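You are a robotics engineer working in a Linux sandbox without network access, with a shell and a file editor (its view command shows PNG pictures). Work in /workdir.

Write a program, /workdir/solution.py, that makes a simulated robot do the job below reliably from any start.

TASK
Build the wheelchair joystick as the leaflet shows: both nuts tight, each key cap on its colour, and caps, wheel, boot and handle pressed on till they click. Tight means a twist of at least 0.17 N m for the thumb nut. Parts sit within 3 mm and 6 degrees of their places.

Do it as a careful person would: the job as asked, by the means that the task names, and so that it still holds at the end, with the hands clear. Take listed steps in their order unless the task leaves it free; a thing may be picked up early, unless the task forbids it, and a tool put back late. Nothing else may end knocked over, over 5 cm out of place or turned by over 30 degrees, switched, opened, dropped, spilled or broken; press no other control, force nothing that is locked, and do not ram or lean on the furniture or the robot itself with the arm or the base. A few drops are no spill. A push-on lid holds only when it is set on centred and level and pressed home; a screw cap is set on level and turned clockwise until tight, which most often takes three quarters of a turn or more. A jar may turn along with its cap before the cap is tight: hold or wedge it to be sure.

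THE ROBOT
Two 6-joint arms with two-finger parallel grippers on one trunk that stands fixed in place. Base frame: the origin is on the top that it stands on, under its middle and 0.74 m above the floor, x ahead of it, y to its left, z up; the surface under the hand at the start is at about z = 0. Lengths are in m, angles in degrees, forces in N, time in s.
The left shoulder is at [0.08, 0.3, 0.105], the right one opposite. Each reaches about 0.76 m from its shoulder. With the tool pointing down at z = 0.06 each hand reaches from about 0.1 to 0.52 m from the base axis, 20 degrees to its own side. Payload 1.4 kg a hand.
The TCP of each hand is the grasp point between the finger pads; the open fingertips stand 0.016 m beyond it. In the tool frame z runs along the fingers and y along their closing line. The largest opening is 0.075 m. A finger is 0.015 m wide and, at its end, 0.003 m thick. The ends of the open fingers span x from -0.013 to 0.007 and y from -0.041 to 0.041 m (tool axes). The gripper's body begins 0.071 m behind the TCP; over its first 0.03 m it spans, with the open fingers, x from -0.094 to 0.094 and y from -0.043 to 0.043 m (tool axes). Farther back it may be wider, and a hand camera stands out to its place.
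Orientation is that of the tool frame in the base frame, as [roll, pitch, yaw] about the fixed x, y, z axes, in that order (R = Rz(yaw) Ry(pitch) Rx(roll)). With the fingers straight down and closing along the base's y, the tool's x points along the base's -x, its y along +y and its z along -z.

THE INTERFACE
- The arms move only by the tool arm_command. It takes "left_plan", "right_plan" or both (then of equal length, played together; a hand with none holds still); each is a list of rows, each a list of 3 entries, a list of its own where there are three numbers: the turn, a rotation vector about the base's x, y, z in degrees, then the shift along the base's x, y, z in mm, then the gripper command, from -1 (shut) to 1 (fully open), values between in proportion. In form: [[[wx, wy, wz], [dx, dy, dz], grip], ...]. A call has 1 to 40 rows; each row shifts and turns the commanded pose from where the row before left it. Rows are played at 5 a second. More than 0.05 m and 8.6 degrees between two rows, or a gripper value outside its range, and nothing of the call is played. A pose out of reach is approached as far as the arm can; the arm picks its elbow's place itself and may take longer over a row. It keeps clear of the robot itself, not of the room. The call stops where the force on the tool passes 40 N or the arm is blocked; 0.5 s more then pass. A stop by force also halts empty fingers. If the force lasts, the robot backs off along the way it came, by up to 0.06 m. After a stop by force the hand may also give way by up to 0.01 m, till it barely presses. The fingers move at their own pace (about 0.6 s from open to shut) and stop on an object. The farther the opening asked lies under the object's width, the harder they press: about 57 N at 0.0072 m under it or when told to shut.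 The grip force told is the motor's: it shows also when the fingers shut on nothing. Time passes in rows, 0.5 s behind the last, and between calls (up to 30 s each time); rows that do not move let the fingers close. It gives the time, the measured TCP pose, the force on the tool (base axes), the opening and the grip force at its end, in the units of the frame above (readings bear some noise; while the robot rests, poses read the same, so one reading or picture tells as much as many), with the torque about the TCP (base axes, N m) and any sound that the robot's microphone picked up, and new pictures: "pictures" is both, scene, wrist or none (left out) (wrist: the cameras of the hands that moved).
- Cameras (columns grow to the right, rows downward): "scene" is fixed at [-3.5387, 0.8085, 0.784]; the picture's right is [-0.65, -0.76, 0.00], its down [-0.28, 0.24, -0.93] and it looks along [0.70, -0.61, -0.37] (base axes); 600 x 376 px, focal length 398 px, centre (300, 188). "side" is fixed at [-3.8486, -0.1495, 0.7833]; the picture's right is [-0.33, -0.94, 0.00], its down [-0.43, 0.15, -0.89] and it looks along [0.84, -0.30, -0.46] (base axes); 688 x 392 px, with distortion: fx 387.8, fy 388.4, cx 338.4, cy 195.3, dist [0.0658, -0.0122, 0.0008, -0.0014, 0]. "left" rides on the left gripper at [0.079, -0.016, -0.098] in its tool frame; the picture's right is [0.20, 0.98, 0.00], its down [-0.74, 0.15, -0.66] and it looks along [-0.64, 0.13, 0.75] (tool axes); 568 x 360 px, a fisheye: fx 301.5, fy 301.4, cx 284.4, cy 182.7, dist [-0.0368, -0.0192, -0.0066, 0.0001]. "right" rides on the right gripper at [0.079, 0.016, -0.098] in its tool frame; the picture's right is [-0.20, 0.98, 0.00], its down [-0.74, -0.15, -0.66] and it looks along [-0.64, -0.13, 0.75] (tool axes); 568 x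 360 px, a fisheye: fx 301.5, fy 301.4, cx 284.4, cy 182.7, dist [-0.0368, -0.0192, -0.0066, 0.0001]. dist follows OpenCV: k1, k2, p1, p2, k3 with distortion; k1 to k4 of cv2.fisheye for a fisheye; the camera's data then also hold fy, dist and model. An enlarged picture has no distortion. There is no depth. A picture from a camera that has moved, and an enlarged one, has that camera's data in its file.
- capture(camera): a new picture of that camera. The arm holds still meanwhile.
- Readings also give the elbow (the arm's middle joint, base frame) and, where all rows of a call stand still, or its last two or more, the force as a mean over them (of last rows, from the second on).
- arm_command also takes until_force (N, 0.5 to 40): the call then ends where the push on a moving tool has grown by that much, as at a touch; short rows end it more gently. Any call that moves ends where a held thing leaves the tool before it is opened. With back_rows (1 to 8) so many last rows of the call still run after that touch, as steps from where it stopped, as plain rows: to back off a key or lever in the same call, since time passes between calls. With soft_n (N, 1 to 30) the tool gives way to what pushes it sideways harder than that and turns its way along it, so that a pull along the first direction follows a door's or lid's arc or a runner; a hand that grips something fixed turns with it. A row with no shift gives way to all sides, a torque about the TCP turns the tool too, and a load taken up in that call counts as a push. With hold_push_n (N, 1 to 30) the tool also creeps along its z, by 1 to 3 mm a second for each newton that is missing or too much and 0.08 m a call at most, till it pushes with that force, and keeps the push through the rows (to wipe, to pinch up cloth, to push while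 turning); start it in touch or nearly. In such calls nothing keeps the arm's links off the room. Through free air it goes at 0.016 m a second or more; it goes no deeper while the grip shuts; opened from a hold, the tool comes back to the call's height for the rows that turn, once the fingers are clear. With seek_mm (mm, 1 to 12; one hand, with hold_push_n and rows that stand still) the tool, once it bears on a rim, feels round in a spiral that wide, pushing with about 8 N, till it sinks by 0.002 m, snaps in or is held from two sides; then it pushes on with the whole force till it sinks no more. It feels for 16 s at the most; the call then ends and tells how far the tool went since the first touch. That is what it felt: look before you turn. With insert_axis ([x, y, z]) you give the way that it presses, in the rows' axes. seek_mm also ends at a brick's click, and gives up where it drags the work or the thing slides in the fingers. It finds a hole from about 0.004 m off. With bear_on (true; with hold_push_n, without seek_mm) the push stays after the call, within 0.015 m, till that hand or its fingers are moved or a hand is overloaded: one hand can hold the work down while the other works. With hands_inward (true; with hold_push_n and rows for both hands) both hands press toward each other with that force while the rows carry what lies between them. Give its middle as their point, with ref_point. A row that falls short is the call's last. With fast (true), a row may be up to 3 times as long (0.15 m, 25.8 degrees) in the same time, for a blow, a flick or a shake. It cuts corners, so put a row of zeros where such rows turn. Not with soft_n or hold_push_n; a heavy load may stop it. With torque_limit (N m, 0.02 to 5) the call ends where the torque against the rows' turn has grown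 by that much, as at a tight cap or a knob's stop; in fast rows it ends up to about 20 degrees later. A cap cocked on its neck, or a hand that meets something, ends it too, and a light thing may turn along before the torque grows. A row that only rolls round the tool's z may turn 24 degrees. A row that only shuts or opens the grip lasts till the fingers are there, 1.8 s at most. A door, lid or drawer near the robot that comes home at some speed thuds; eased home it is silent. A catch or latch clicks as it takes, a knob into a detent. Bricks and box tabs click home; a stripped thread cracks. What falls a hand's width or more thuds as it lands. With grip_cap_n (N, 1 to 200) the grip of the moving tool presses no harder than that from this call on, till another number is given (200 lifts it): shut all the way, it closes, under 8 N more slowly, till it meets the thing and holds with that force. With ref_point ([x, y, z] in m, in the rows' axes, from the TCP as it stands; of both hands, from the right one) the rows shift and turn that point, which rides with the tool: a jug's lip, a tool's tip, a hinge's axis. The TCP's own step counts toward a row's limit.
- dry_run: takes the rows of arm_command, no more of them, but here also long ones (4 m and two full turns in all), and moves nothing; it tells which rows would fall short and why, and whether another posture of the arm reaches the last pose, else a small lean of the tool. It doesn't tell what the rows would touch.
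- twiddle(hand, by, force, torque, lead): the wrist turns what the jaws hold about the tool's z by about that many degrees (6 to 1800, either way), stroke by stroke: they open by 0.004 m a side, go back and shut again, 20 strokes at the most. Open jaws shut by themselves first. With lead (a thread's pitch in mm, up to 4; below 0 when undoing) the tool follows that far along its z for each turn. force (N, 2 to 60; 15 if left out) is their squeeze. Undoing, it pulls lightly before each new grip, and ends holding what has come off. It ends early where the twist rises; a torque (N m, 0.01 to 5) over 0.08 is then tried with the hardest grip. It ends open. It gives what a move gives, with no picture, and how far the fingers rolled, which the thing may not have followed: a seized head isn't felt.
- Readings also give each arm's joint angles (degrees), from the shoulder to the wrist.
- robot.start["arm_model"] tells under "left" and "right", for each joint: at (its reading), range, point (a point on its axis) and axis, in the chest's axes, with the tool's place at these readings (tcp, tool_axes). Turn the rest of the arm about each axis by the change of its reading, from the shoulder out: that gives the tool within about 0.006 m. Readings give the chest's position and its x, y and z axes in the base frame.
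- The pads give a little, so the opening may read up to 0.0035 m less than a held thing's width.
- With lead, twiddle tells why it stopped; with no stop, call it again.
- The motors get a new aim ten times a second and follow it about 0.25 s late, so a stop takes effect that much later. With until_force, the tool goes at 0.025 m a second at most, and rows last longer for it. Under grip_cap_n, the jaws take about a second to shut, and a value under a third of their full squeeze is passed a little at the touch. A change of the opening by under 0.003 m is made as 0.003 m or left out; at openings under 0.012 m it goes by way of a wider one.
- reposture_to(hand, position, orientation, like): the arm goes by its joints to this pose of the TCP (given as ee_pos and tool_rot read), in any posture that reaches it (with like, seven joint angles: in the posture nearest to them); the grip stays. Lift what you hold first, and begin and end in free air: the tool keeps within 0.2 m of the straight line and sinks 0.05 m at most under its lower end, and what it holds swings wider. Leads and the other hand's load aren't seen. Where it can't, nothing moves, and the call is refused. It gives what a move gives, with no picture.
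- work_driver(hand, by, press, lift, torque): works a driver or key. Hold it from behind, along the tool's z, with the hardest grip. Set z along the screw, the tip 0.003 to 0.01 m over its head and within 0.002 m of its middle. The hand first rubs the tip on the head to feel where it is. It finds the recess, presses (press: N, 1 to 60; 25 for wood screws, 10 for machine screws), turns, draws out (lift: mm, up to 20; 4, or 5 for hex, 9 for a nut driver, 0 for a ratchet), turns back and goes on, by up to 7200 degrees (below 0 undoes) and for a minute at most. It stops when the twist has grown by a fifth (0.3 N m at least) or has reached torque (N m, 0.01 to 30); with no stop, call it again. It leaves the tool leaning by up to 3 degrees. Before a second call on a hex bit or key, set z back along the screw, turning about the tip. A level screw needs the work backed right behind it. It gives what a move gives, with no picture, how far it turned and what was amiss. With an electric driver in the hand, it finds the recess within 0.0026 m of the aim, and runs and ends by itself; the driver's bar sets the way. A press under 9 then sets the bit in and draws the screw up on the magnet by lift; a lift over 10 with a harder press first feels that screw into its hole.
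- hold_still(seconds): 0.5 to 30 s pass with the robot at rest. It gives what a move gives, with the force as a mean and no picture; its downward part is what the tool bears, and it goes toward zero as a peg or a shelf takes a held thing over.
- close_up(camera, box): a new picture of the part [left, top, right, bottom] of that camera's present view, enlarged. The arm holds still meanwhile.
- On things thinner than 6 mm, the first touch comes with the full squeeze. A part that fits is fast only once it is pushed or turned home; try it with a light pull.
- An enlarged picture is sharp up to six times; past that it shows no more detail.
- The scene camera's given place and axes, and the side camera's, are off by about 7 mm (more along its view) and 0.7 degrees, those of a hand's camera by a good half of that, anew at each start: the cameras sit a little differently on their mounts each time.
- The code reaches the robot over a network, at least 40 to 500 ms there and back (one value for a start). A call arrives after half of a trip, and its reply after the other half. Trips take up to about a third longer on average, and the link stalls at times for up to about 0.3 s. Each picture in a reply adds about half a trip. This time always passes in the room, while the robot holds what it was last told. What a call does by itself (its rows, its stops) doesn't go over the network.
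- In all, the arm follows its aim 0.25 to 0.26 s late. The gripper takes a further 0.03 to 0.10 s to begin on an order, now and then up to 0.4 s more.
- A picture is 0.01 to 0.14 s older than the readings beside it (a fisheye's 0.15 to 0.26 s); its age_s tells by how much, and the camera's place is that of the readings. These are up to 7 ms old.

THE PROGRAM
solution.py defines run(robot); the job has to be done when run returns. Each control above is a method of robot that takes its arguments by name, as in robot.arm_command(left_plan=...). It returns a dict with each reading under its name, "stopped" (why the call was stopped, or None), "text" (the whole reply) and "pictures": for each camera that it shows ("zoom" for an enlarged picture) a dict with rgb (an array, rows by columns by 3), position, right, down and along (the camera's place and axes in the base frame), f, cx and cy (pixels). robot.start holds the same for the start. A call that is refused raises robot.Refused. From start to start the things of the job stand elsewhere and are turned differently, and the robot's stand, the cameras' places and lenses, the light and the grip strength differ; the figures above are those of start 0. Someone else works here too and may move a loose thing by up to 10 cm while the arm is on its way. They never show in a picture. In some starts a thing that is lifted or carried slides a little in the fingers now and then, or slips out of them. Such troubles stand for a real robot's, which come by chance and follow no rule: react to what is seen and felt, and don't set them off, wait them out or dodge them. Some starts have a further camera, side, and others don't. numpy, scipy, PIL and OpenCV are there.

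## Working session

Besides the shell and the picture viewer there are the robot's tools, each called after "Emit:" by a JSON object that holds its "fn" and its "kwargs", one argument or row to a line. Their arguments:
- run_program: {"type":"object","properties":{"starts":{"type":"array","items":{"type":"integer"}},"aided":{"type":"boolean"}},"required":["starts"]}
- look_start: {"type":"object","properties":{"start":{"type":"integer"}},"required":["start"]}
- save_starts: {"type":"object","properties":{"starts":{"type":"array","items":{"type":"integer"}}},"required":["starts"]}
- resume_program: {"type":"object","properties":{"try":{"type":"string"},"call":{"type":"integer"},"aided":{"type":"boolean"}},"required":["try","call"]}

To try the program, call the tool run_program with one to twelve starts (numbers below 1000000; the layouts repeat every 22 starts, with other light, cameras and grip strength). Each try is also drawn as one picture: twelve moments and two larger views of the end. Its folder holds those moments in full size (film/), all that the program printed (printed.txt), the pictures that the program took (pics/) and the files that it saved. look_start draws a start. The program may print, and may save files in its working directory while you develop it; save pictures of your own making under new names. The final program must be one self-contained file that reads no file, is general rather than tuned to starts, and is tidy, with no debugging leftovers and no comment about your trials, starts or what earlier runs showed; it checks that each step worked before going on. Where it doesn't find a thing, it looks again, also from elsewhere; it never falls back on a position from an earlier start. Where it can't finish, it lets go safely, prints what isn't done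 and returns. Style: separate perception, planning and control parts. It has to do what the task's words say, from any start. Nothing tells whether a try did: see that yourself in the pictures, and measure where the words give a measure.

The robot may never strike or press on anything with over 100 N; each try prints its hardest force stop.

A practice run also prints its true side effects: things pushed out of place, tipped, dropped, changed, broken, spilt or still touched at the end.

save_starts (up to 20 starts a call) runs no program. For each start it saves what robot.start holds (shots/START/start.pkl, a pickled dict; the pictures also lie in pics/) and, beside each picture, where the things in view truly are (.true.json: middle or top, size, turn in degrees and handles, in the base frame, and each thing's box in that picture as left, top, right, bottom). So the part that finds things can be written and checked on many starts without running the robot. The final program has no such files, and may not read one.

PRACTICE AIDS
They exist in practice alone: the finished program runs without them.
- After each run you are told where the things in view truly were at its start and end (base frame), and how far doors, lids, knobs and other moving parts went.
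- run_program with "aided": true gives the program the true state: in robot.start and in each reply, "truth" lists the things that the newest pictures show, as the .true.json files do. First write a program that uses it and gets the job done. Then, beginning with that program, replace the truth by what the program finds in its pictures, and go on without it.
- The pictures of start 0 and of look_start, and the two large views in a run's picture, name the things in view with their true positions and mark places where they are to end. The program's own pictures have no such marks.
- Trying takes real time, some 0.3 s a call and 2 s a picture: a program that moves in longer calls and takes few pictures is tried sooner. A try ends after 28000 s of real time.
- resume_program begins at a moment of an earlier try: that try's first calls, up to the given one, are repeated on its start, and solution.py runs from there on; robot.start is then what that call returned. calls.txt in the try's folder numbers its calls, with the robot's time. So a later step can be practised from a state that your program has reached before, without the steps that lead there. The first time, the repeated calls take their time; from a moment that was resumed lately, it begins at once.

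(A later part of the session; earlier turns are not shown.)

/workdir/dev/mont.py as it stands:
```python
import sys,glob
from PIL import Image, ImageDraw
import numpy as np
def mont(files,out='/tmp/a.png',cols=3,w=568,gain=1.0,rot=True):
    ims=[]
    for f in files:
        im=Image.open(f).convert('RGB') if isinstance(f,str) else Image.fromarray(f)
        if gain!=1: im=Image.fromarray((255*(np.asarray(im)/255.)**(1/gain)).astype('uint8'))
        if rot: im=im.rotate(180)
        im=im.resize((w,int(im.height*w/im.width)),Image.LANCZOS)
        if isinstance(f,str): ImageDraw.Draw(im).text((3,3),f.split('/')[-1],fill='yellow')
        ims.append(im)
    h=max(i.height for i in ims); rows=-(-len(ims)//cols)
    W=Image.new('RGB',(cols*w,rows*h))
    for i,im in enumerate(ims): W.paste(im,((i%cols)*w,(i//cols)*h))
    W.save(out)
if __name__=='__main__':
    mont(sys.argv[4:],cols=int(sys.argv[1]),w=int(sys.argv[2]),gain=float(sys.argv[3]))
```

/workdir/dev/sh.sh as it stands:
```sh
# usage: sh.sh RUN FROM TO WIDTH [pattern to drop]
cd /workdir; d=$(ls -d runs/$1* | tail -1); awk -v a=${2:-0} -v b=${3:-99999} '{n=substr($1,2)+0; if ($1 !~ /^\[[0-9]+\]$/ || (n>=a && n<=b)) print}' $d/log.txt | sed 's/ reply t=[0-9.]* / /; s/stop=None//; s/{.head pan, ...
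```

```bash
cd /workdir && sed -i 's#d=$(ls -d runs/$1\* | tail -1);#d=runs/$1; [ -d $d ] || d=$(ls -d runs/$1* | tail -1);#; s#grep -v -E "dry every|target ball"#grep -v -E "dry every|target ball|^ *File |job.persist|~~~|raise Setback|run_path"#' dev/sh.sh; sh dev/sh.sh 031_start1 266 318 200 "candidate|miss"
```

```text
[266] TAKE cover [137.44 11.58 0.29] right 0 0 75.000
[268] right z=53.8 lag=[0.45 -0.35 -0.03 0.79 -0.66 2.78] F=[0. -0.7 0.6] Tz=[0.01 0. -0.01] w=74 gf=0.2 
[269] look cover [-0.07 -0. 0.11 -1.02 -0.04 -0.25] 1.000 1.000 882.133 z 0.044
[270] right z=42.0 lag=[0.35 -0.45 0.04 1.23 -0.61 1.9 ] F=[0.3 0.1 0.9] Tz=[-0.02 -0.03 0.01] w=74 gf=0.1 
[271] right z=26.3 lag=[0.21 -0.34 0.12 1.14 -0.34 2.67] F=[0.2 -0.1 0.9] Tz=[-0.02 0.02 0.03] w=74 gf=0.0 
[272] right z=18.3 lag=[-0.02 -0.21 0.2 0.11 -0.67 2.45] F=[-0.5 0.3 0.2] Tz=[0. -0.02 0.01] w=74 gf=0.0 
[273] right z=17.4 lag=[-0.11 -0.18 0.17 -0.06 -1.35 1.28] F=[-1. -1.1 0.2] Tz=[-0.02 -0.01 -0.02] w=74 gf=0.1 
[274] TRUTH joystick cover [145. 16. 10.] yaw 77.000 tilt 0 moved [0. 1. 0.]
[274] right z=17.4 lag=[-0.13 -0.27 0.26 -0.46 -0.85 1.28] F=[-1. -1.5 0.6] Tz=[0.04 0.01 -0.02] w=55 gf=55.6 
[275] in hand cover firm [0.1 0.06 0.09 -0.1 0.02 0.1 ] 0.997 slid [0.11 0.06 0.09 -0.1 0.01 0.11] 0.997
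[276] TRUTH joystick cover [145. 16. 32.] yaw 77.000 tilt 0 moved [0. 0. 22.]
[276] right z=40.2 lag=[-0.71 -0.11 0.16 -0.24 -1.1 -3.98] F=[-0.2 0. -0.9] Tz=[0.01 -0.02 -0.01] w=55 gf=55.6 
[278] TRUTH joystick cover [331. -436. 148.] yaw -18.000 tilt 0 moved [186. -452. 116.]
[278] right z=156.2 lag=[0.05 0.34 0.17 1.17 -0.07 -1.08] F=[-0.1 1.6 -0.2] Tz=[0. 0.02 -0.03] w=55 gf=55.6 
[279] TRUTH joystick cover [229. -537. 105.] yaw -43.000 tilt 0 moved [-102. -101. -43.]
[279] right z=113.6 lag=[0.23 0.18 0.28 1.11 -0.71 -0.13] F=[0.3 -0.5 -0.1] Tz=[0.01 0. -0.02] w=55 gf=55.6 
[280] in hand cover firm [0.01 -0. 0.01 -0.02 -0. 0.07] 0.997 slid [0.01 -0. 0.01 -0.03 -0. 0.07] 0.997
[281] look case [-0.21 -0.08 -0.35 1.15 -1.41 -1.59] 0.952 0.892 185.734 z -1.335
[282] TRUTH joystick cover [273. -492. 101.] yaw -44.000 tilt 0 moved [44. 45. -4.]
[282] right z=110.0 lag=[0.29 0.15 0.41 0.8 -0.82 -1.27] F=[0.1 -1.8 0.6] Tz=[0.05 -0.02 0.01] w=55 gf=56.2 
[283] TRUTH joystick cover [273. -491. 69.] yaw -44.000 tilt 0 moved [0. 1. -32.]
[283] right z=77.6 lag=[0.07 -0.17 0.43 0.71 -0.36 1.24] F=[0.5 -0.4 -0.9] Tz=[0.03 -0.01 0.01] w=55 gf=56.7 
[284] TRUTH joystick cover [273. -491. 67.] yaw -44.000 tilt 0 moved [0. 0. -2.]
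[284] right z=75.4 lag=[0.06 -0.18 0.45 0.9 -0.44 1.48] F=[0. -0.1 -0.8] Tz=[0. -0.01 0.03] w=55 gf=55.5 
[285] TRUTH joystick cover [273. -491. 65.] yaw -45.000 tilt 0 moved [0. 0. -2.]
[285] right z=73.3 lag=[0.28 -0.09 0.07 0.53 -0.26 0.58] F=[-1. 0.6 -0.3] Tz=[0.01 -0.06 0.03] w=55 gf=55.4 
[286] right z=73.9 lag=[0.15 0.18 -0.02 0.24 0.16 0.21] F=[-2.2 0.5 -1.3] Tz=[-0.01 -0.01 0.02] w=55 gf=55.9 
[287] TRUTH joystick cover [274. -492. 65.] yaw -44.000 tilt 0 moved [1. -1. 0.]
[287] right z=74.1 lag=[0.14 0.17 -0.09 0.36 -0.09 0.1 ] F=[-1.4 1.8 -1.4] Tz=[-0.02 -0.01 0.01] w=55 gf=56.2 
[288] right z=72.7 lag=[-0.08 -0.05 -0.09 1.18 -0.84 4.81] F=[1.6 -1. 3.1] Tz=[0. 0.02 -0.01] w=55 gf=55.2 
[288] sunk to 22.523 of 17.875
[289] TRUTH joystick cover [274. -492. 64.] yaw -44.000 tilt 0 moved [0. 0. -1.]
[289] right z=72.3 lag=[-0.51 -0.66 -0.1 1.8 -1.02 11.39] F=[1.4 -2.6 8.4] Tz=[0.07 0.07 -0.05] w=55 gf=55.7 
[290] TRUTH joystick cover [274. -492. 65.] yaw -44.000 tilt 0 moved [0. 0. 1.]
[290] right z=72.8 lag=[-0.09 -0.19 -0.09 0.98 -0.94 4.91] F=[-0.4 -0.3 1.6] Tz=[0.01 0.04 -0.06] w=55 gf=56.1 
[290] felt 22.593
[291] TRUTH joystick cover [273. -492. 67.] yaw -44.000 tilt 0 moved [-1. 0. 2.]
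[291] right z=75.9 lag=[0.12 0.01 0.11 0.23 -0.58 0.74] F=[-1.1 1. -0.1] Tz=[-0.01 0. -0.01] w=55 gf=55.7 
[292] TRUTH joystick cover [274. -492. 65.] yaw -44.000 tilt 0 moved [1. 0. -2.]
[292] right z=73.4 lag=[0.05 0.26 0.23 0.44 -0.89 -0.06] F=[-0.3 -0.5 -0.4] Tz=[0.02 -0.03 0.01] w=55 gf=56.2 
[293] right z=73.5 lag=[0.04 0.25 0.35 0.37 -1.14 -0.71] F=[0.8 -0.5 -1.1] Tz=[-0.03 0. 0.01] w=55 gf=56.0 
[294] right z=72.9 lag=[-0.04 0.03 0.25 0.38 -1.4 4.18] F=[0.1 -0.4 2.9] Tz=[-0.01 0.01 -0.01] w=55 gf=55.9 
[294] sunk to 22.693 of 17.875
[295] TRUTH joystick cover [274. -492. 64.] yaw -44.000 tilt 0 moved [0. 0. -1.]
[295] right z=72.6 lag=[-0.55 -0.54 0.23 1.29 -1.4 10.87] F=[1. -1.4 6.6] Tz=[0.05 0.07 0.01] w=55 gf=55.7 
[296] TRUTH joystick cover [273. -492. 65.] yaw -44.000 tilt 0 moved [-1. 0. 1.]
[296] right z=72.9 lag=[-0.12 -0.04 0.15 0.28 -0.7 4.18] F=[1. -1. 2.6] Tz=[0.11 0.11 0.04] w=55 gf=55.5 
[296] felt 22.683
[297] TRUTH joystick cover [273. -491. 65.] yaw -44.000 tilt 0 moved [0. 1. 0.]
[297] right z=74.0 lag=[0.09 0.16 0.15 -0.56 -0.13 -1.2 ] F=[0. 1.5 -1. ] Tz=[0. -0.03 0.02] w=55 gf=56.2 
[298] right z=74.1 lag=[0.09 0.33 0.07 0.19 -1.18 -1.29] F=[-1. 0. -0.3] Tz=[-0.01 0.02 0. ] w=55 gf=55.6 
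[299] right z=74.4 lag=[0.01 0.25 -0.01 0.99 -1.85 -1.04] F=[0.4 -1.4 0.4] Tz=[-0.02 -0.02 0. ] w=55 gf=55.6 
[300] TRUTH joystick cover [272. -490. 66.] yaw -44.000 tilt 0 moved [-1. 1. 1.]
[300] right z=74.6 lag=[0. 0.24 -0.08 0.9 -1.63 -0.61] F=[0.3 -1.5 -0.2] Tz=[-0.04 -0.03 0. ] w=55 gf=55.7 
[301] TRUTH joystick cover [272. -489. 61.] yaw -44.000 tilt 0 moved [0. 1. -5.]
[301] right z=69.0 lag=[0.06 0.16 0.12 0.62 -0.57 0.35] F=[0. -1.5 -1. ] Tz=[0.01 -0.03 0. ] w=55 gf=55.3 
[301] sunk to 18.837 of 17.875
[302] TRUTH joystick cover [272. -489. 55.] yaw -44.000 tilt 0 moved [0. 0. -6.]
[302] right z=63.0 lag=[-0.02 0.08 0.22 0.35 -0.51 1.47] F=[0. 0.1 -0.3] Tz=[-0.02 0.03 0. ] w=55 gf=56.3 
[302] sunk to 12.837 of 11.750
[303] TRUTH joystick cover [272. -489. 48.] yaw -44.000 tilt 0 moved [0. 0. -7.]
[303] right z=56.6 lag=[-0.17 -0.08 0.22 1.09 -1.25 2.31] F=[0.5 -0.3 0.1] Tz=[0.03 0.01 0.01] w=55 gf=55.8 
[303] sunk to 6.418 of 5.625
[304] TRUTH joystick cover [272. -489. 44.] yaw -44.000 tilt 0 moved [0. 0. -4.]
[304] right z=52.0 lag=[-0.18 -0.09 0.22 0.42 -1. 4.66] F=[-0.2 0. 1.8] Tz=[0.04 -0.05 -0.01] w=55 gf=55.3 
[304] sunk to 1.829 of -0.500
[305] right z=51.5 lag=[-0.52 -0.65 0.2 1.57 -1.41 10.91] F=[0.1 -1.5 7.7] Tz=[0.08 -0.02 -0.03] w=55 gf=55.6 
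[306] right z=51.9 lag=[-0.11 -0.16 0.12 0.22 -1.2 4.56] F=[-0.3 -0.4 2. ] Tz=[0.01 0.05 0.02] w=55 gf=55.7 
[306] felt 1.713
[307] TRUTH joystick cover [271. -489. 63.] yaw -44.000 tilt 0 moved [-1. 0. 19.]
[307] right z=72.4 lag=[0.24 0.33 0.12 0.11 -0.53 -2.89] F=[-1. 0.8 -1.2] Tz=[-0.04 0.01 0.01] w=55 gf=55.3 
[308] TRUTH joystick cover [274. -491. 68.] yaw -44.000 tilt 0 moved [3. -2. 5.]
[308] right z=77.1 lag=[0.01 0.15 0.14 0.5 -1.02 0.13] F=[-0.2 0.2 -1.5] Tz=[0. -0.03 -0.04] w=55 gf=56.0 
[309] TRUTH joystick cover [274. -491. 66.] yaw -44.000 tilt 0 moved [0. 0. -2.]
[309] right z=74.9 lag=[-0.07 0.08 0.15 0.63 -1.58 0.91] F=[-0.9 -0.2 -0.7] Tz=[-0.02 0. -0.01] w=55 gf=55.8 
[310] TRUTH joystick cover [273. -490. 65.] yaw -44.000 tilt 0 moved [-1. 1. -1.]
[310] right z=73.6 lag=[0.13 0.27 0.17 -0.13 -0.75 0.28] F=[0.4 -0.2 -0.3] Tz=[0.01 -0.01 0.01] w=55 gf=55.8 
[311] TRUTH joystick cover [274. -490. 65.] yaw -44.000 tilt 0 moved [1. 0. 0.]
[311] right z=73.7 lag=[0.05 0.2 0.19 -0.53 0.03 -0.2 ] F=[-1.1 1.1 -0.9] Tz=[0.02 0. 0.04] w=55 gf=55.7 
[312] TRUTH joystick cover [275. -491. 65.] yaw -44.000 tilt 0 moved [1. -1. 0.]
[312] right z=74.0 lag=[0.05 0.19 0.21 0.38 -0.41 -0.4 ] F=[-0.5 0.6 -0.9] Tz=[-0.02 -0.01 0.02] w=55 gf=56.0 
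[313] right z=74.0 lag=[0.04 0.18 0.22 0.99 -1.05 -0.6 ] F=[0.1 0.8 -0.8] Tz=[0.01 0. -0.04] w=55 gf=56.1 
[314] right z=73.0 lag=[-0.04 0.1 0.22 1.4 -1.1 4.44] F=[1.9 -1.9 2.9] Tz=[0.04 0.06 0.02] w=55 gf=55.8 
[314] sunk to 22.877 of 17.875
[315] TRUTH circuit board [249. -467. 18.] yaw -44.000 tilt 0 moved [0. 1. 0.]
[315] TRUTH joystick cover [275. -491. 64.] yaw -44.000 tilt 0 moved [0. 0. -1.]
[315] right z=72.5 lag=[-0.7 -0.78 0.21 1.83 -1.36 10.89] F=[0.9 -0.9 7.9] Tz=[0.02 0.04 0. ] w=55 gf=55.7 
[316] TRUTH joystick cover [275. -491. 65.] yaw -44.000 tilt 0 moved [0. 0. 1.]
[316] right z=72.9 lag=[-0.26 -0.25 0.13 0.6 -1.4 4.34] F=[0.9 -0.6 2.2] Tz=[-0.01 0.06 0. ] w=55 gf=55.8 
[316] felt 22.694
[317] TRUTH joystick cover [274. -490. 66.] yaw -44.000 tilt 0 moved [-1. 1. 1.]
[317] right z=75.0 lag=[0.09 0.09 0.13 -0.34 -0.03 -0.24] F=[-0.3 0.5 -2.1] Tz=[0. 0. -0.02] w=55 gf=56.1 
[318] TRUTH joystick cover [273. -490. 66.] yaw -44.000 tilt 1 moved [-1. 0. 0.]
[318] right z=74.3 lag=[0.1 -0.03 0.05 0.12 0.91 -0.05] F=[-0.4 1.5 -1.1] Tz=[-0.01 -0.03 -0.02] w=55 gf=55.4 
```

```bash
cd /workdir && for s in 4 3 6 9 15 1; do echo "== $s"; grep -E "look case|STEP (circ|stick|cover)|felt" runs/031_start$s/log.txt | sed 's/  */ /g' | awk '/STEP thumb/{exit} {print}' | awk '{ if ($2=="felt") printf " f%.1f", $3; else if ($2=="STEP") printf "\n%s %s:", $1, $3; else printf " [z%.1f L%d s%.2f]", $NF, $(NF-2), $(NF-4) }' | head -8 | cut -c1-330; echo; done; python3 dev/mont.py 3 568 1.2 runs/031_start1/ov_281* runs/031_start9/ov_2[78]?_* runs/031_start15/ov_31[2-6]_* | tail -1
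```

```text
== 4
 [z0.3 L465 s0.98] [z0.8 L474 s1.00]
[149] circuit: [z0.1 L203 s0.95] [z0.6 L197 s0.92] f7.4 f8.2 f8.6 f4.8 f0.9 [z0.7 L260 s0.90]
[207] stick: [z0.5 L230 s0.97] [z0.9 L206 s0.99] f0.6 [z0.7 L249 s0.94]
[235] cover: [z-0.5 L177 s0.98] f1.9 f22.4 f22.5 f1.4 f6.0 f9.1 f5.0 f-0.9 f0.4 f0.9 f2.1

== 3
 [z0.4 L540 s0.87] [z0.8 L532 s0.86]
[154] circuit: [z0.1 L217 s0.93] [z0.2 L270 s0.95] f-0.0 [z0.1 L331 s0.94]
[181] stick: [z0.7 L213 s1.00] [z0.6 L218 s0.95] f3.2 f0.9 [z0.6 L261 s0.90]
[211] cover: [z-1.1 L176 s1.00] f22.4 f22.6 f15.4 f12.6 f5.0 f2.1 f1.6 f5.4

== 6
 [z-0.9 L361 s0.79] [z0.4 L474 s0.76]
[143] circuit: [z-0.1 L259 s0.83] [z-0.2 L271 s0.92] f0.2 [z0.2 L341 s0.86]
[187] stick: [z-0.2 L247 s0.92] [z0.6 L242 s0.99] f-0.3 [z0.4 L253 s0.83]
[217] cover: [z-0.1 L169 s0.94] f0.5 f5.3 f5.8 f0.8 f1.1 f0.5 f2.3 f5.4

== 9
 [z0.1 L394 s0.74] [z0.1 L386 s0.73] [z0.1 L445 s0.83]
[185] circuit: [z-0.9 L254 s0.85] [z-0.5 L249 s0.82] f0.5 [z-0.3 L297 s0.77]
[232] stick: [z-0.2 L174 s0.78] [z-0.6 L173 s0.70] f4.5 f0.9 [z-0.7 L199 s0.66]
[265] cover: [z-0.2 L179 s0.95] f21.4 f21.6 f21.4 f20.7 f21.4 f21.3 f21.3
[358] cover: [z-2.0 L220 s0.89] f2.5 f16.7 f11.4 f5.6 f2.5 f15.9 f11.9 f6.3 f2.7 f23.2 f2.5 f23.3 f2.5
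[490] cover: [z-0.2 L189 s0.92] f18.6 f0.5 f6.2 f6.0 f-1.6

== 15
 [z-0.4 L490 s0.94] [z0.1 L524 s0.99]
[160] circuit: [z-0.7 L264 s0.90] [z-0.4 L239 s0.83] f0.1 [z-0.3 L305 s0.81]
[213] stick: [z-0.4 L262 s0.98] [z-0.1 L251 s0.99] f4.3 f0.8 [z-0.1 L306 s0.96]
[247] cover:
[279] cover: [z-1.5 L186 s0.97] f16.9 f12.5 f5.7 f1.7 f21.9 f18.5 f11.6 f5.8 f1.8 f15.9 f12.4 f5.8 f2.0 f17.4 f1.7 f22.1 f1.8
[434] cover: [z-1.8 L198 s0.94] f14.2 f12.2 f6.7 f2.0 f16.5 f13.5 f4.1 f2.0 f22.6 f22.4 f15.5 f12.1 f5.9 f2.7 f22.5 f1.8
[565] cover: [z-0.1 L159 s0.98] f0.1 f6.1 f11.0 f10.9 f6.3 f0.6 f1.0 f1.3 f1.0 f15.6 f11.2 f8.1 f17.1 f10.9 f8.0 f15.9 f11.3 f7.1 f6.7

== 1
 [z-0.3 L502 s0.99] [z0.6 L528 s1.00]
[157] circuit: [z-0.1 L256 s0.84] [z-0.2 L241 s0.83] f3.2 f0.6 [z0.1 L320 s0.85]
[210] stick: [z0.5 L259 s0.99] [z0.1 L236 s1.00] f0.4 [z0.3 L271 s0.92]
[243] cover: [z-1.3 L185 s0.95] f22.6 f22.7 f1.7 f22.7 f22.6 f22.9 f18.3 f11.7 f5.6 f1.9
[374] cover: [z-1.3 L197 s0.93] f22.4 f22.5 f22.5 f15.5 f4.9 f1.8 f22.6 f22.5 f17.0 f10.7 f6.8 f1.9
[490] cover: [z-1.4 L178 s0.92] f22.7 f22.5 f15.2 f11.8 f6.0 f1.8 f22.6 f22.6 f22.8 f18.4 f3.4 f2.1
[606] cover: [z-1.6 L195 s0.93] f22.7 f22.8 f1.9 f22.9 f22.7 f22.8 f17.2 f11.0 f6.4 f2.2
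[722] cover: [z0.0 L148 s0.96] f20.9 f21.4 f0.7 f11.7 f11.6 f7.0 [z0.2 L9 s0.62] [z-0.0 L11 s0.75] [z0.0 L15 s0.89]
```

View /tmp/a.png

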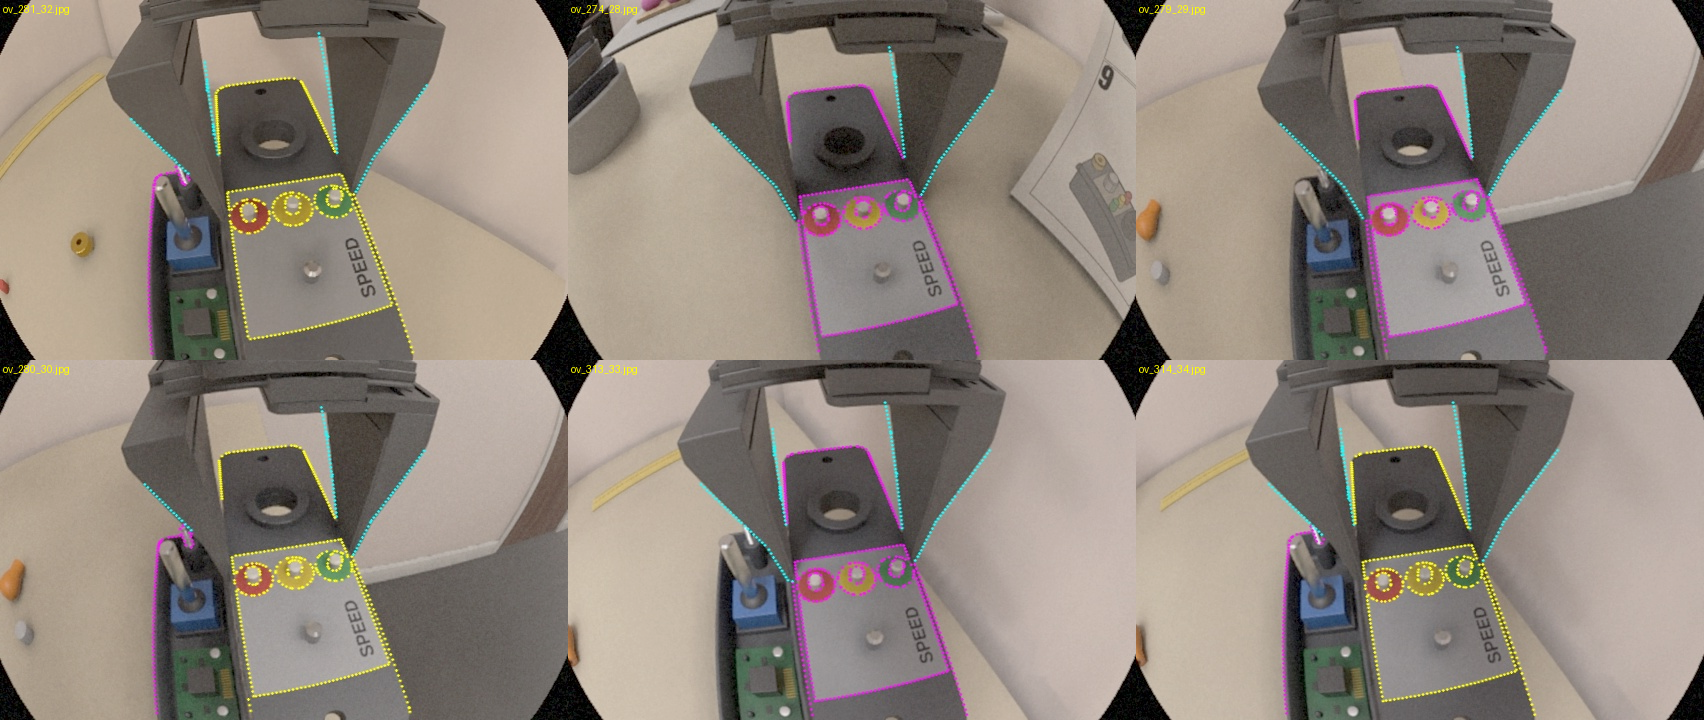

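```bash
cd /workdir && sh dev/sh.sh 031_start9 262 300 200 "candidate|miss" | cut -c1-170; sh dev/sh.sh 031_start9 358 380 200 "candidate|miss|right z"; sh dev/sh.sh 031_start9 490 524 200 "candidate|miss|right z"
```

```text
[262] right z=78.0 lag=[0.27 0.05 -0.12 1.42 -0.43 0.23] F=[0.5 0.2 -1. ] Tz=[0.01 -0.05 -0.01] w=9 gf=54.0 
[262] felt 0.927
[263] right z=78.1 lag=[0.34 0.12 -0.02 1.42 0.07 0.33] F=[-0.1 -0.5 -1.1] Tz=[-0.01 -0.02 -0.01] w=20 gf=0.0 
[264] right z=118.9 lag=[0.47 0.26 -0.12 0.87 0.48 -0.48] F=[-0.1 -0.4 -1.3] Tz=[0.03 -0.01 0.01] w=20 gf=0.0 
[265] look case [-0.01 0.06 -0.01 -0.7 0.04 -0.09] 0.659 0.609 199.022 z -0.680
[265] seated stick unit [-0.08 0.12 0.33 -0.01 -0.02 0.72] 0.861 0.721
[265] REL [('stick unit', [29.7, 1.4, 47.0], 1.0, 0), ('circuit board', [-30.4, 0.7, 18.0], 1.0, 0)]
[265] STATE state_265.pkl
[265] STEP cover
[266] TAKE cover [235.01 24.81 0.04] right 0 0 75.000
[268] right z=55.2 lag=[0.21 -0. -0.15 1.91 0.63 4.42] F=[0.4 0.3 1. ] Tz=[0.01 0.01 0.03] w=75 gf=0.1 
[269] look cover [-0.04 -0.07 0.15 -0.91 0.12 0.33] 1.000 1.000 887.075 z 0.368
[270] right z=43.4 lag=[0.21 -0.03 0.04 1.45 1.3 4.7 ] F=[0.8 -0.1 0. ] Tz=[-0.01 0.02 -0.03] w=75 gf=0.2 
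[271] right z=25.5 lag=[0.07 -0.03 0.24 0.77 0.48 4.29] F=[-0.6 -0.6 0. ] Tz=[0. 0.07 0. ] w=75 gf=0.0 
[272] right z=19.4 lag=[0.21 -0.1 0.03 1.29 1.03 4.89] F=[0.2 -1.1 0. ] Tz=[0. -0.01 0. ] w=75 gf=0.1 
[273] TRUTH joystick cover [238. 22. 10.] yaw 123.000 tilt 0 moved [-1. -1. 0.]
[273] right z=18.1 lag=[0.21 -0.1 0.13 1.49 1.23 3.59] F=[0.4 0.7 0.1] Tz=[-0.01 -0.03 0. ] w=55 gf=54.0 
[274] in hand cover firm [-0.06 0.21 0.03 0.93 0.28 -1.43] 0.992 slid [-0.08 0.23 0.04 0.95 0.28 -1.47] 0.992
[275] TRUTH joystick cover [238. 21. 31.] yaw 124.000 tilt 1 moved [0. -1. 21.]
[275] right z=40.3 lag=[-0.53 0.13 0.24 0.58 -0.09 -2.31] F=[-0.1 1. -1.9] Tz=[0. 0. -0.03] w=55 gf=53.4 
[277] TRUTH joystick cover [325. -472. 144.] yaw -10.000 tilt 0 moved [87. -493. 113.]
[277] right z=153.3 lag=[0.1 0.24 0.41 2.38 0.83 -0.18] F=[2.4 -0.8 0.8] Tz=[0.01 0. -0.02] w=55 gf=53.5 
[278] TRUTH joystick cover [226. -553. 105.] yaw -44.000 tilt 0 moved [-99. -81. -39.]
[278] right z=113.6 lag=[0.53 0.2 0.27 1.75 0.06 0.58] F=[1.4 0.5 0.4] Tz=[0.03 0. 0. ] w=55 gf=53.6 
[279] in hand cover firm [-0.11 0.09 -0.02 0.06 0.05 -0.08] 0.880 slid [-0.11 0.09 -0.02 0.06 0.05 -0.09] 0.880
[280] look case [-0.1 -0.05 -0.42 -1. -0.33 0.5 ] 0.949 0.879 179.938 z -0.183
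[281] TRUTH joystick cover [267. -508. 104.] yaw -45.000 tilt 0 moved [41. 45. -1.]
[281] right z=112.0 lag=[0.59 0.06 0.09 1.35 -0.06 0.22] F=[-0.2 -1.5 -0.4] Tz=[0.08 0.01 0. ] w=55 gf=53.9 
[282] TRUTH joystick cover [268. -507. 70.] yaw -45.000 tilt 1 moved [1. 1. -34.]
[282] right z=78.7 lag=[0.3 -0.44 -0.09 2.02 0.05 2.57] F=[-0.5 0.5 -0.1] Tz=[0. -0.02 0.01] w=55 gf=54.1 
[283] TRUTH joystick cover [267. -506. 67.] yaw -45.000 tilt 1 moved [-1. 1. -3.]
[283] right z=75.7 lag=[0.43 -0.31 -0.28 1.72 0.7 1.9 ] F=[0.2 -0.1 -0.3] Tz=[0.06 -0.02 -0.02] w=55 gf=53.6 
[284] TRUTH joystick cover [267. -507. 66.] yaw -45.000 tilt 1 moved [0. -1. -1.]
[284] right z=74.8 lag=[0.36 -0.39 -0.07 1.38 0.99 0.33] F=[0.2 -1. -1.3] Tz=[0.01 -0.01 -0.01] w=55 gf=53.2 
[285] TRUTH joystick cover [267. -508. 67.] yaw -45.000 tilt 0 moved [0. -1. 1.]
[285] right z=76.0 lag=[0.13 -0.53 0.04 1.37 0.81 0.98] F=[-0.9 0.9 -0.7] Tz=[0.03 -0.01 0.04] w=55 gf=54.0 
[286] TRUTH joystick cover [268. -508. 65.] yaw -45.000 tilt 1 moved [1. 0. -2.]
[286] right z=73.5 lag=[0.05 -0.61 0.04 1.4 0.32 5.24] F=[0. 0.4 1.9] Tz=[0.09 0.07 0. ] w=55 gf=53.7 
[286] sunk to 22.118 of 17.875
[287] TRUTH joystick cover [267. -507. 65.] yaw -45.000 tilt 0 moved [-1. 1. 0.]
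[287] right z=72.4 lag=[-0.27 -0.8 0.05 0.68 0.45 11.35] F=[-0.1 0. 7.4] Tz=[0.06 -0.02 0.02] w=55 gf=53.6 
[288] right z=72.8 lag=[0.12 -0.4 0.03 0.9 0.92 4.54] F=[-0.5 0.9 2. ] Tz=[0. -0.05 -0.01] w=55 gf=53.4 
[288] felt 21.437
[289] TRUTH joystick cover [267. -508. 69.] yaw -45.000 tilt 0 moved [0. -1. 4.]
[289] right z=77.5 lag=[0.33 -0.19 0.03 1.02 0.93 1.15] F=[-0.5 1. -0.5] Tz=[0.02 -0.01 0. ] w=55 gf=54.0 
[290] TRUTH joystick cover [268. -508. 68.] yaw -45.000 tilt 0 moved [1. 0. -1.]
[290] right z=76.0 lag=[0.39 0.09 0.04 0.39 0.87 1.79] F=[-0.6 1.5 -0.9] Tz=[0.01 -0.01 -0.02] w=55 gf=53.8 
[291] TRUTH joystick cover [268. -508. 67.] yaw -45.000 tilt 0 moved [0. 0. -1.]
[291] right z=76.0 lag=[0.38 0.08 0.06 -0.03 0.82 2.44] F=[-0.4 1. -0.9] Tz=[-0.02 0.02 0. ] w=55 gf=54.3 
[292] TRUTH joystick cover [269. -509. 67.] yaw -45.000 tilt 0 moved [1. -1. 0.]
[292] right z=75.1 lag=[0.3 0. 0.08 0.05 0.27 2.2 ] F=[-0.6 0.4 -0.4] Tz=[0.01 0.01 0.01] w=55 gf=53.6 
[293] right z=75.1 lag=[0.29 -0. 0.09 0.56 0.11 1.95] F=[-0.1 0.6 0.1] Tz=[0.03 0.02 0. ] w=55 gf=54.0 
[294] right z=75.1 lag=[0.28 -0.01 0.11 0.96 -0.16 1.71] F=[-0.7 -0.8 -0.7] Tz=[0.01 -0.01 0. ] w=55 gf=54.2 
[295] TRUTH joystick cover [269. -509. 65.] yaw -45.000 tilt 0 moved [0. 0. -2.]
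[295] right z=73.0 lag=[0.06 -0.23 0.11 1.38 -0.86 5.49] F=[0.1 -0.4 3.3] Tz=[-0.02 -0.02 0.01] w=55 gf=53.9 
[295] sunk to 21.619 of 17.875
[296] right z=72.6 lag=[-0.39 -0.59 0.12 1.14 -0.72 12.32] F=[0.9 -1.9 6.8] Tz=[0.06 0.02 -0.01] w=55 gf=54.0 
[297] right z=73.0 lag=[0.13 -0.3 0.11 1.18 -0.36 5.49] F=[0. -1. 3.4] Tz=[0.08 0.07 0.01] w=55 gf=53.3 
[297] felt 21.624
[298] TRUTH joystick cover [268. -508. 68.] yaw -45.000 tilt 0 moved [-1. 1. 3.]
[298] right z=76.3 lag=[0.33 -0.1 0.11 0.79 0.15 -0.05] F=[-0.3 -0.4 -0.5] Tz=[0. -0.01 0.04] w=55 gf=53.9 
[299] TRUTH joystick cover [267. -507. 67.] yaw -45.000 tilt 0 moved [-1. 1. -1.]
[299] right z=75.6 lag=[0.39 0.04 0.12 1.3 -0.35 0.21] F=[0.6 0. -1.3] Tz=[-0.04 -0.02 0.01] w=55 gf=54.2 
[300] TRUTH joystick cover [266. -506. 67.] yaw -45.000 tilt 0 moved [-1. 1. 0.]
[300] right z=76.0 lag=[0.38 0.03 0.13 0.77 -0.44 0.88] F=[0.3 -1.2 -0.6] Tz=[-0.02 0.04 0. ] w=55 gf=53.8 

[358] look cover [-0.09 -0.01 0.01 -0.09 -0.58 0.41] 1.000 1.000 894.737 z 0.405
[358] STEP cover
[359] TAKE cover [152.95 -14.78 0.41] right 0 0 75.000
[362] look cover [0.03 0.03 -0.17 0.38 -0.11 -0.27] 1.000 1.000 887.694 z 0.130
[367] in hand cover firm [0.06 -0.05 -0.12 -0.55 0.27 -0.75] 0.992 slid [0.05 -0.06 -0.12 -0.55 0.27 -0.75] 0.992
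[368] TRUTH joystick cover [157. -18. 32.] yaw 72.000 tilt 0 moved [0. -1. 22.]
[369] TRUTH joystick cover [157. -17. 32.] yaw 72.000 tilt 0 moved [0. 1. 0.]
[370] TRUTH joystick cover [296. -489. 146.] yaw -28.000 tilt 0 moved [139. -472. 114.]
[371] TRUTH joystick cover [225. -552. 101.] yaw -45.000 tilt 1 moved [-71. -63. -45.]
[372] in hand cover firm [-0.07 0.41 0.28 -0.01 0.06 3.96] 0.871 slid [-0.07 0.4 0.28 -0.05 0.04 4.04] 0.873
[373] look case [-0.2 -0.03 -0.16 1.57 -0.31 -1.82] 0.891 0.801 220.288 z -1.999
[374] TRUTH joystick cover [268. -510. 102.] yaw -46.000 tilt 0 moved [43. 42. 1.]
[375] TRUTH joystick cover [270. -507. 101.] yaw -45.000 tilt 0 moved [2. 3. -1.]
[376] TRUTH joystick cover [269. -507. 68.] yaw -45.000 tilt 1 moved [-1. 0. -33.]
[377] TRUTH joystick cover [269. -507. 65.] yaw -45.000 tilt 0 moved [0. 0. -3.]
[379] TRUTH joystick cover [270. -508. 65.] yaw -45.000 tilt 0 moved [1. -1. 0.]

[490] look cover [0.14 0.02 0.08 -0.49 -0.71 0.71] 0.967 0.947 858.547 z 0.709
[490] STEP cover
[491] TAKE cover [334.23 -421.84 0.71] right 0 0 75.000
[494] look cover [0.01 0.02 -0.16 -0.42 -0.44 -0.19] 0.939 0.905 835.994 z 0.522
[499] TRUTH joystick cover [337. -424. 10.] yaw -44.000 tilt 0 moved [-1. 0. 0.]
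[500] in hand cover firm [-0.12 0.12 -0.06 0.92 0.37 -0.42] 0.932 slid [-0.13 0.12 -0.06 0.93 0.38 -0.44] 0.932
[501] TRUTH joystick cover [338. -425. 33.] yaw -44.000 tilt 0 moved [1. -1. 23.]
[503] TRUTH joystick cover [225. -554. 104.] yaw -45.000 tilt 0 moved [-113. -129. 71.]
[504] in hand cover firm [-0.1 0.08 0.03 0.04 -0.04 -0.01] 0.873 slid [-0.1 0.09 0.03 0.05 -0.04 -0.01] 0.873
[505] look case [0.23 0.01 0.11 -1.58 0.67 1.82] 0.924 0.860 189.308 z -0.180
[506] TRUTH joystick cover [265. -507. 103.] yaw -45.000 tilt 0 moved [40. 47. -1.]
[507] TRUTH joystick cover [267. -508. 105.] yaw -45.000 tilt 0 moved [2. -1. 2.]
[508] TRUTH joystick cover [268. -508. 70.] yaw -45.000 tilt 0 moved [1. 0. -35.]
[509] TRUTH joystick cover [267. -507. 67.] yaw -45.000 tilt 0 moved [-1. 1. -3.]
[513] TRUTH joystick cover [268. -507. 66.] yaw -45.000 tilt 0 moved [1. 0. -1.]
[514] TRUTH joystick cover [268. -507. 64.] yaw -45.000 tilt 0 moved [0. 0. -2.]
[514] sunk to 20.740 of 17.875
[515] TRUTH joystick cover [268. -507. 61.] yaw -45.000 tilt 2 moved [0. 0. -3.]
[516] felt 18.631
[517] TRUTH joystick cover [268. -507. 54.] yaw -45.000 tilt 2 moved [0. 0. -7.]
[517] sunk to 11.543 of 11.750
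[518] TRUTH joystick cover [268. -506. 49.] yaw -45.000 tilt 2 moved [0. 1. -5.]
[518] sunk to 6.145 of 5.625
[519] TRUTH joystick cover [268. -506. 47.] yaw -45.000 tilt 2 moved [0. 0. -2.]
[519] sunk to 3.736 of -0.500
[520] TRUTH joystick cover [268. -506. 44.] yaw -45.000 tilt 0 moved [0. 0. -3.]
[521] felt 0.541
[524] seated cover [0.25 0.11 0. 0.12 0.22 0.47] 0.880 0.816
[524] REL [('stick unit', [29.7, -0.0, 47.0], 1.0, 0), ('circuit board', [-30.4, -0.7, 18.0], 1.0, 0), ('joystick cover', [-0.7, -0.7, 44.0], 0.0, 0)]
[524] STATE state_524.pkl
[524] STEP thumb nut
```

```bash
cd /workdir; for s in 4 3 6 9 15 1; do echo "== $s"; grep -E "look case|STEP (circ|stick|cover|thumb)" runs/031_start$s/log.txt | sed 's/  */ /g; s/\[ /[/g' | awk '/STEP thumb/{exit} {print}' | python3 -c "
import sys,re
import numpy as np
acc=np.zeros(6); out=[]
for l in sys.stdin:
    if 'STEP' in l: out.append('| '+l.split()[2][:3]); continue
    v=np.array(re.findall(r'\[([^\]]*)\]',l)[1].split(),float); acc+=v
    out.append('(%.1f %.1f %.1f y%.2f)'%(acc[3],acc[4],float(l.split()[-1]),acc[2]))
print(' '.join(out[1:]))"; done
```

```text
== 4
(-1.7 0.7 0.8 y0.23) | cir (-2.1 0.7 0.1 y0.14) (-2.0 0.1 0.6 y0.10) (-1.5 1.2 0.7 y0.36) | sti (-3.0 1.0 0.5 y0.04) (-1.8 1.5 0.9 y0.26) (-2.8 0.9 0.7 y0.13) | cov (-1.7 -0.1 -0.5 y0.05)
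== 3
(-1.8 -0.7 0.8 y-0.24) | cir (-1.1 -0.0 0.1 y-0.26) (-0.5 -0.0 0.2 y-0.36) (-0.6 -0.4 0.1 y-0.43) | sti (-1.9 -1.3 0.7 y-0.21) (-1.3 -1.2 0.6 y-0.36) (-1.5 -1.2 0.6 y-0.33) | cov (0.1 -0.2 -1.1 y-0.67)
== 6
(-0.1 0.6 0.4 y0.03) | cir (-0.7 0.1 -0.1 y-0.17) (-0.4 0.5 -0.2 y-0.03) (-0.3 0.7 0.2 y0.10) | sti (-1.2 0.5 -0.2 y0.00) (0.0 1.8 0.6 y0.05) (-0.6 1.4 0.4 y0.06) | cov (-0.6 0.6 -0.1 y-0.07)
== 9
(0.2 0.3 0.1 y-0.05) (-0.7 -0.3 0.1 y-0.00) | cir (-0.8 -0.7 -0.9 y-0.08) (0.1 -0.1 -0.5 y0.12) (-0.3 0.1 -0.3 y0.13) | sti (-1.0 1.3 -0.2 y0.12) (-0.3 0.3 -0.6 y0.24) (-1.0 0.3 -0.7 y0.23) | cov (-2.0 0.0 -0.2 y-0.19) | cov (-0.4 -0.3 -2.0 y-0.35) | cov (-2.0 0.4 -0.2 y-0.24)
== 15
(-0.2 1.0 0.1 y0.23) | cir (-0.4 0.3 -0.7 y0.16) (-0.4 0.4 -0.4 y0.14) (-0.3 0.9 -0.3 y0.25) | sti (-1.0 0.3 -0.4 y0.09) (-0.8 1.0 -0.1 y0.13) (-0.7 1.2 -0.1 y0.25) | cov | cov (0.5 0.5 -1.5 y-0.15) | cov (0.9 1.2 -1.8 y-0.35) | cov (0.1 0.7 -0.1 y-0.13)
== 1
(0.1 0.7 0.6 y0.19) | cir (-0.3 0.0 -0.1 y0.04) (0.2 0.5 -0.2 y0.14) (-0.0 0.9 0.1 y0.26) | sti (-1.0 0.3 0.5 y0.02) (-0.1 1.0 0.1 y0.21) (-0.4 0.8 0.3 y0.18) | cov (0.8 -0.6 -1.3 y-0.17) | cov (1.1 -0.5 -1.3 y-0.15) | cov (1.0 -0.4 -1.4 y-0.17) | cov (1.2 -0.1 -1.6 y-0.19) | cov (-0.4 0.0 0.0 y-0.07)
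```

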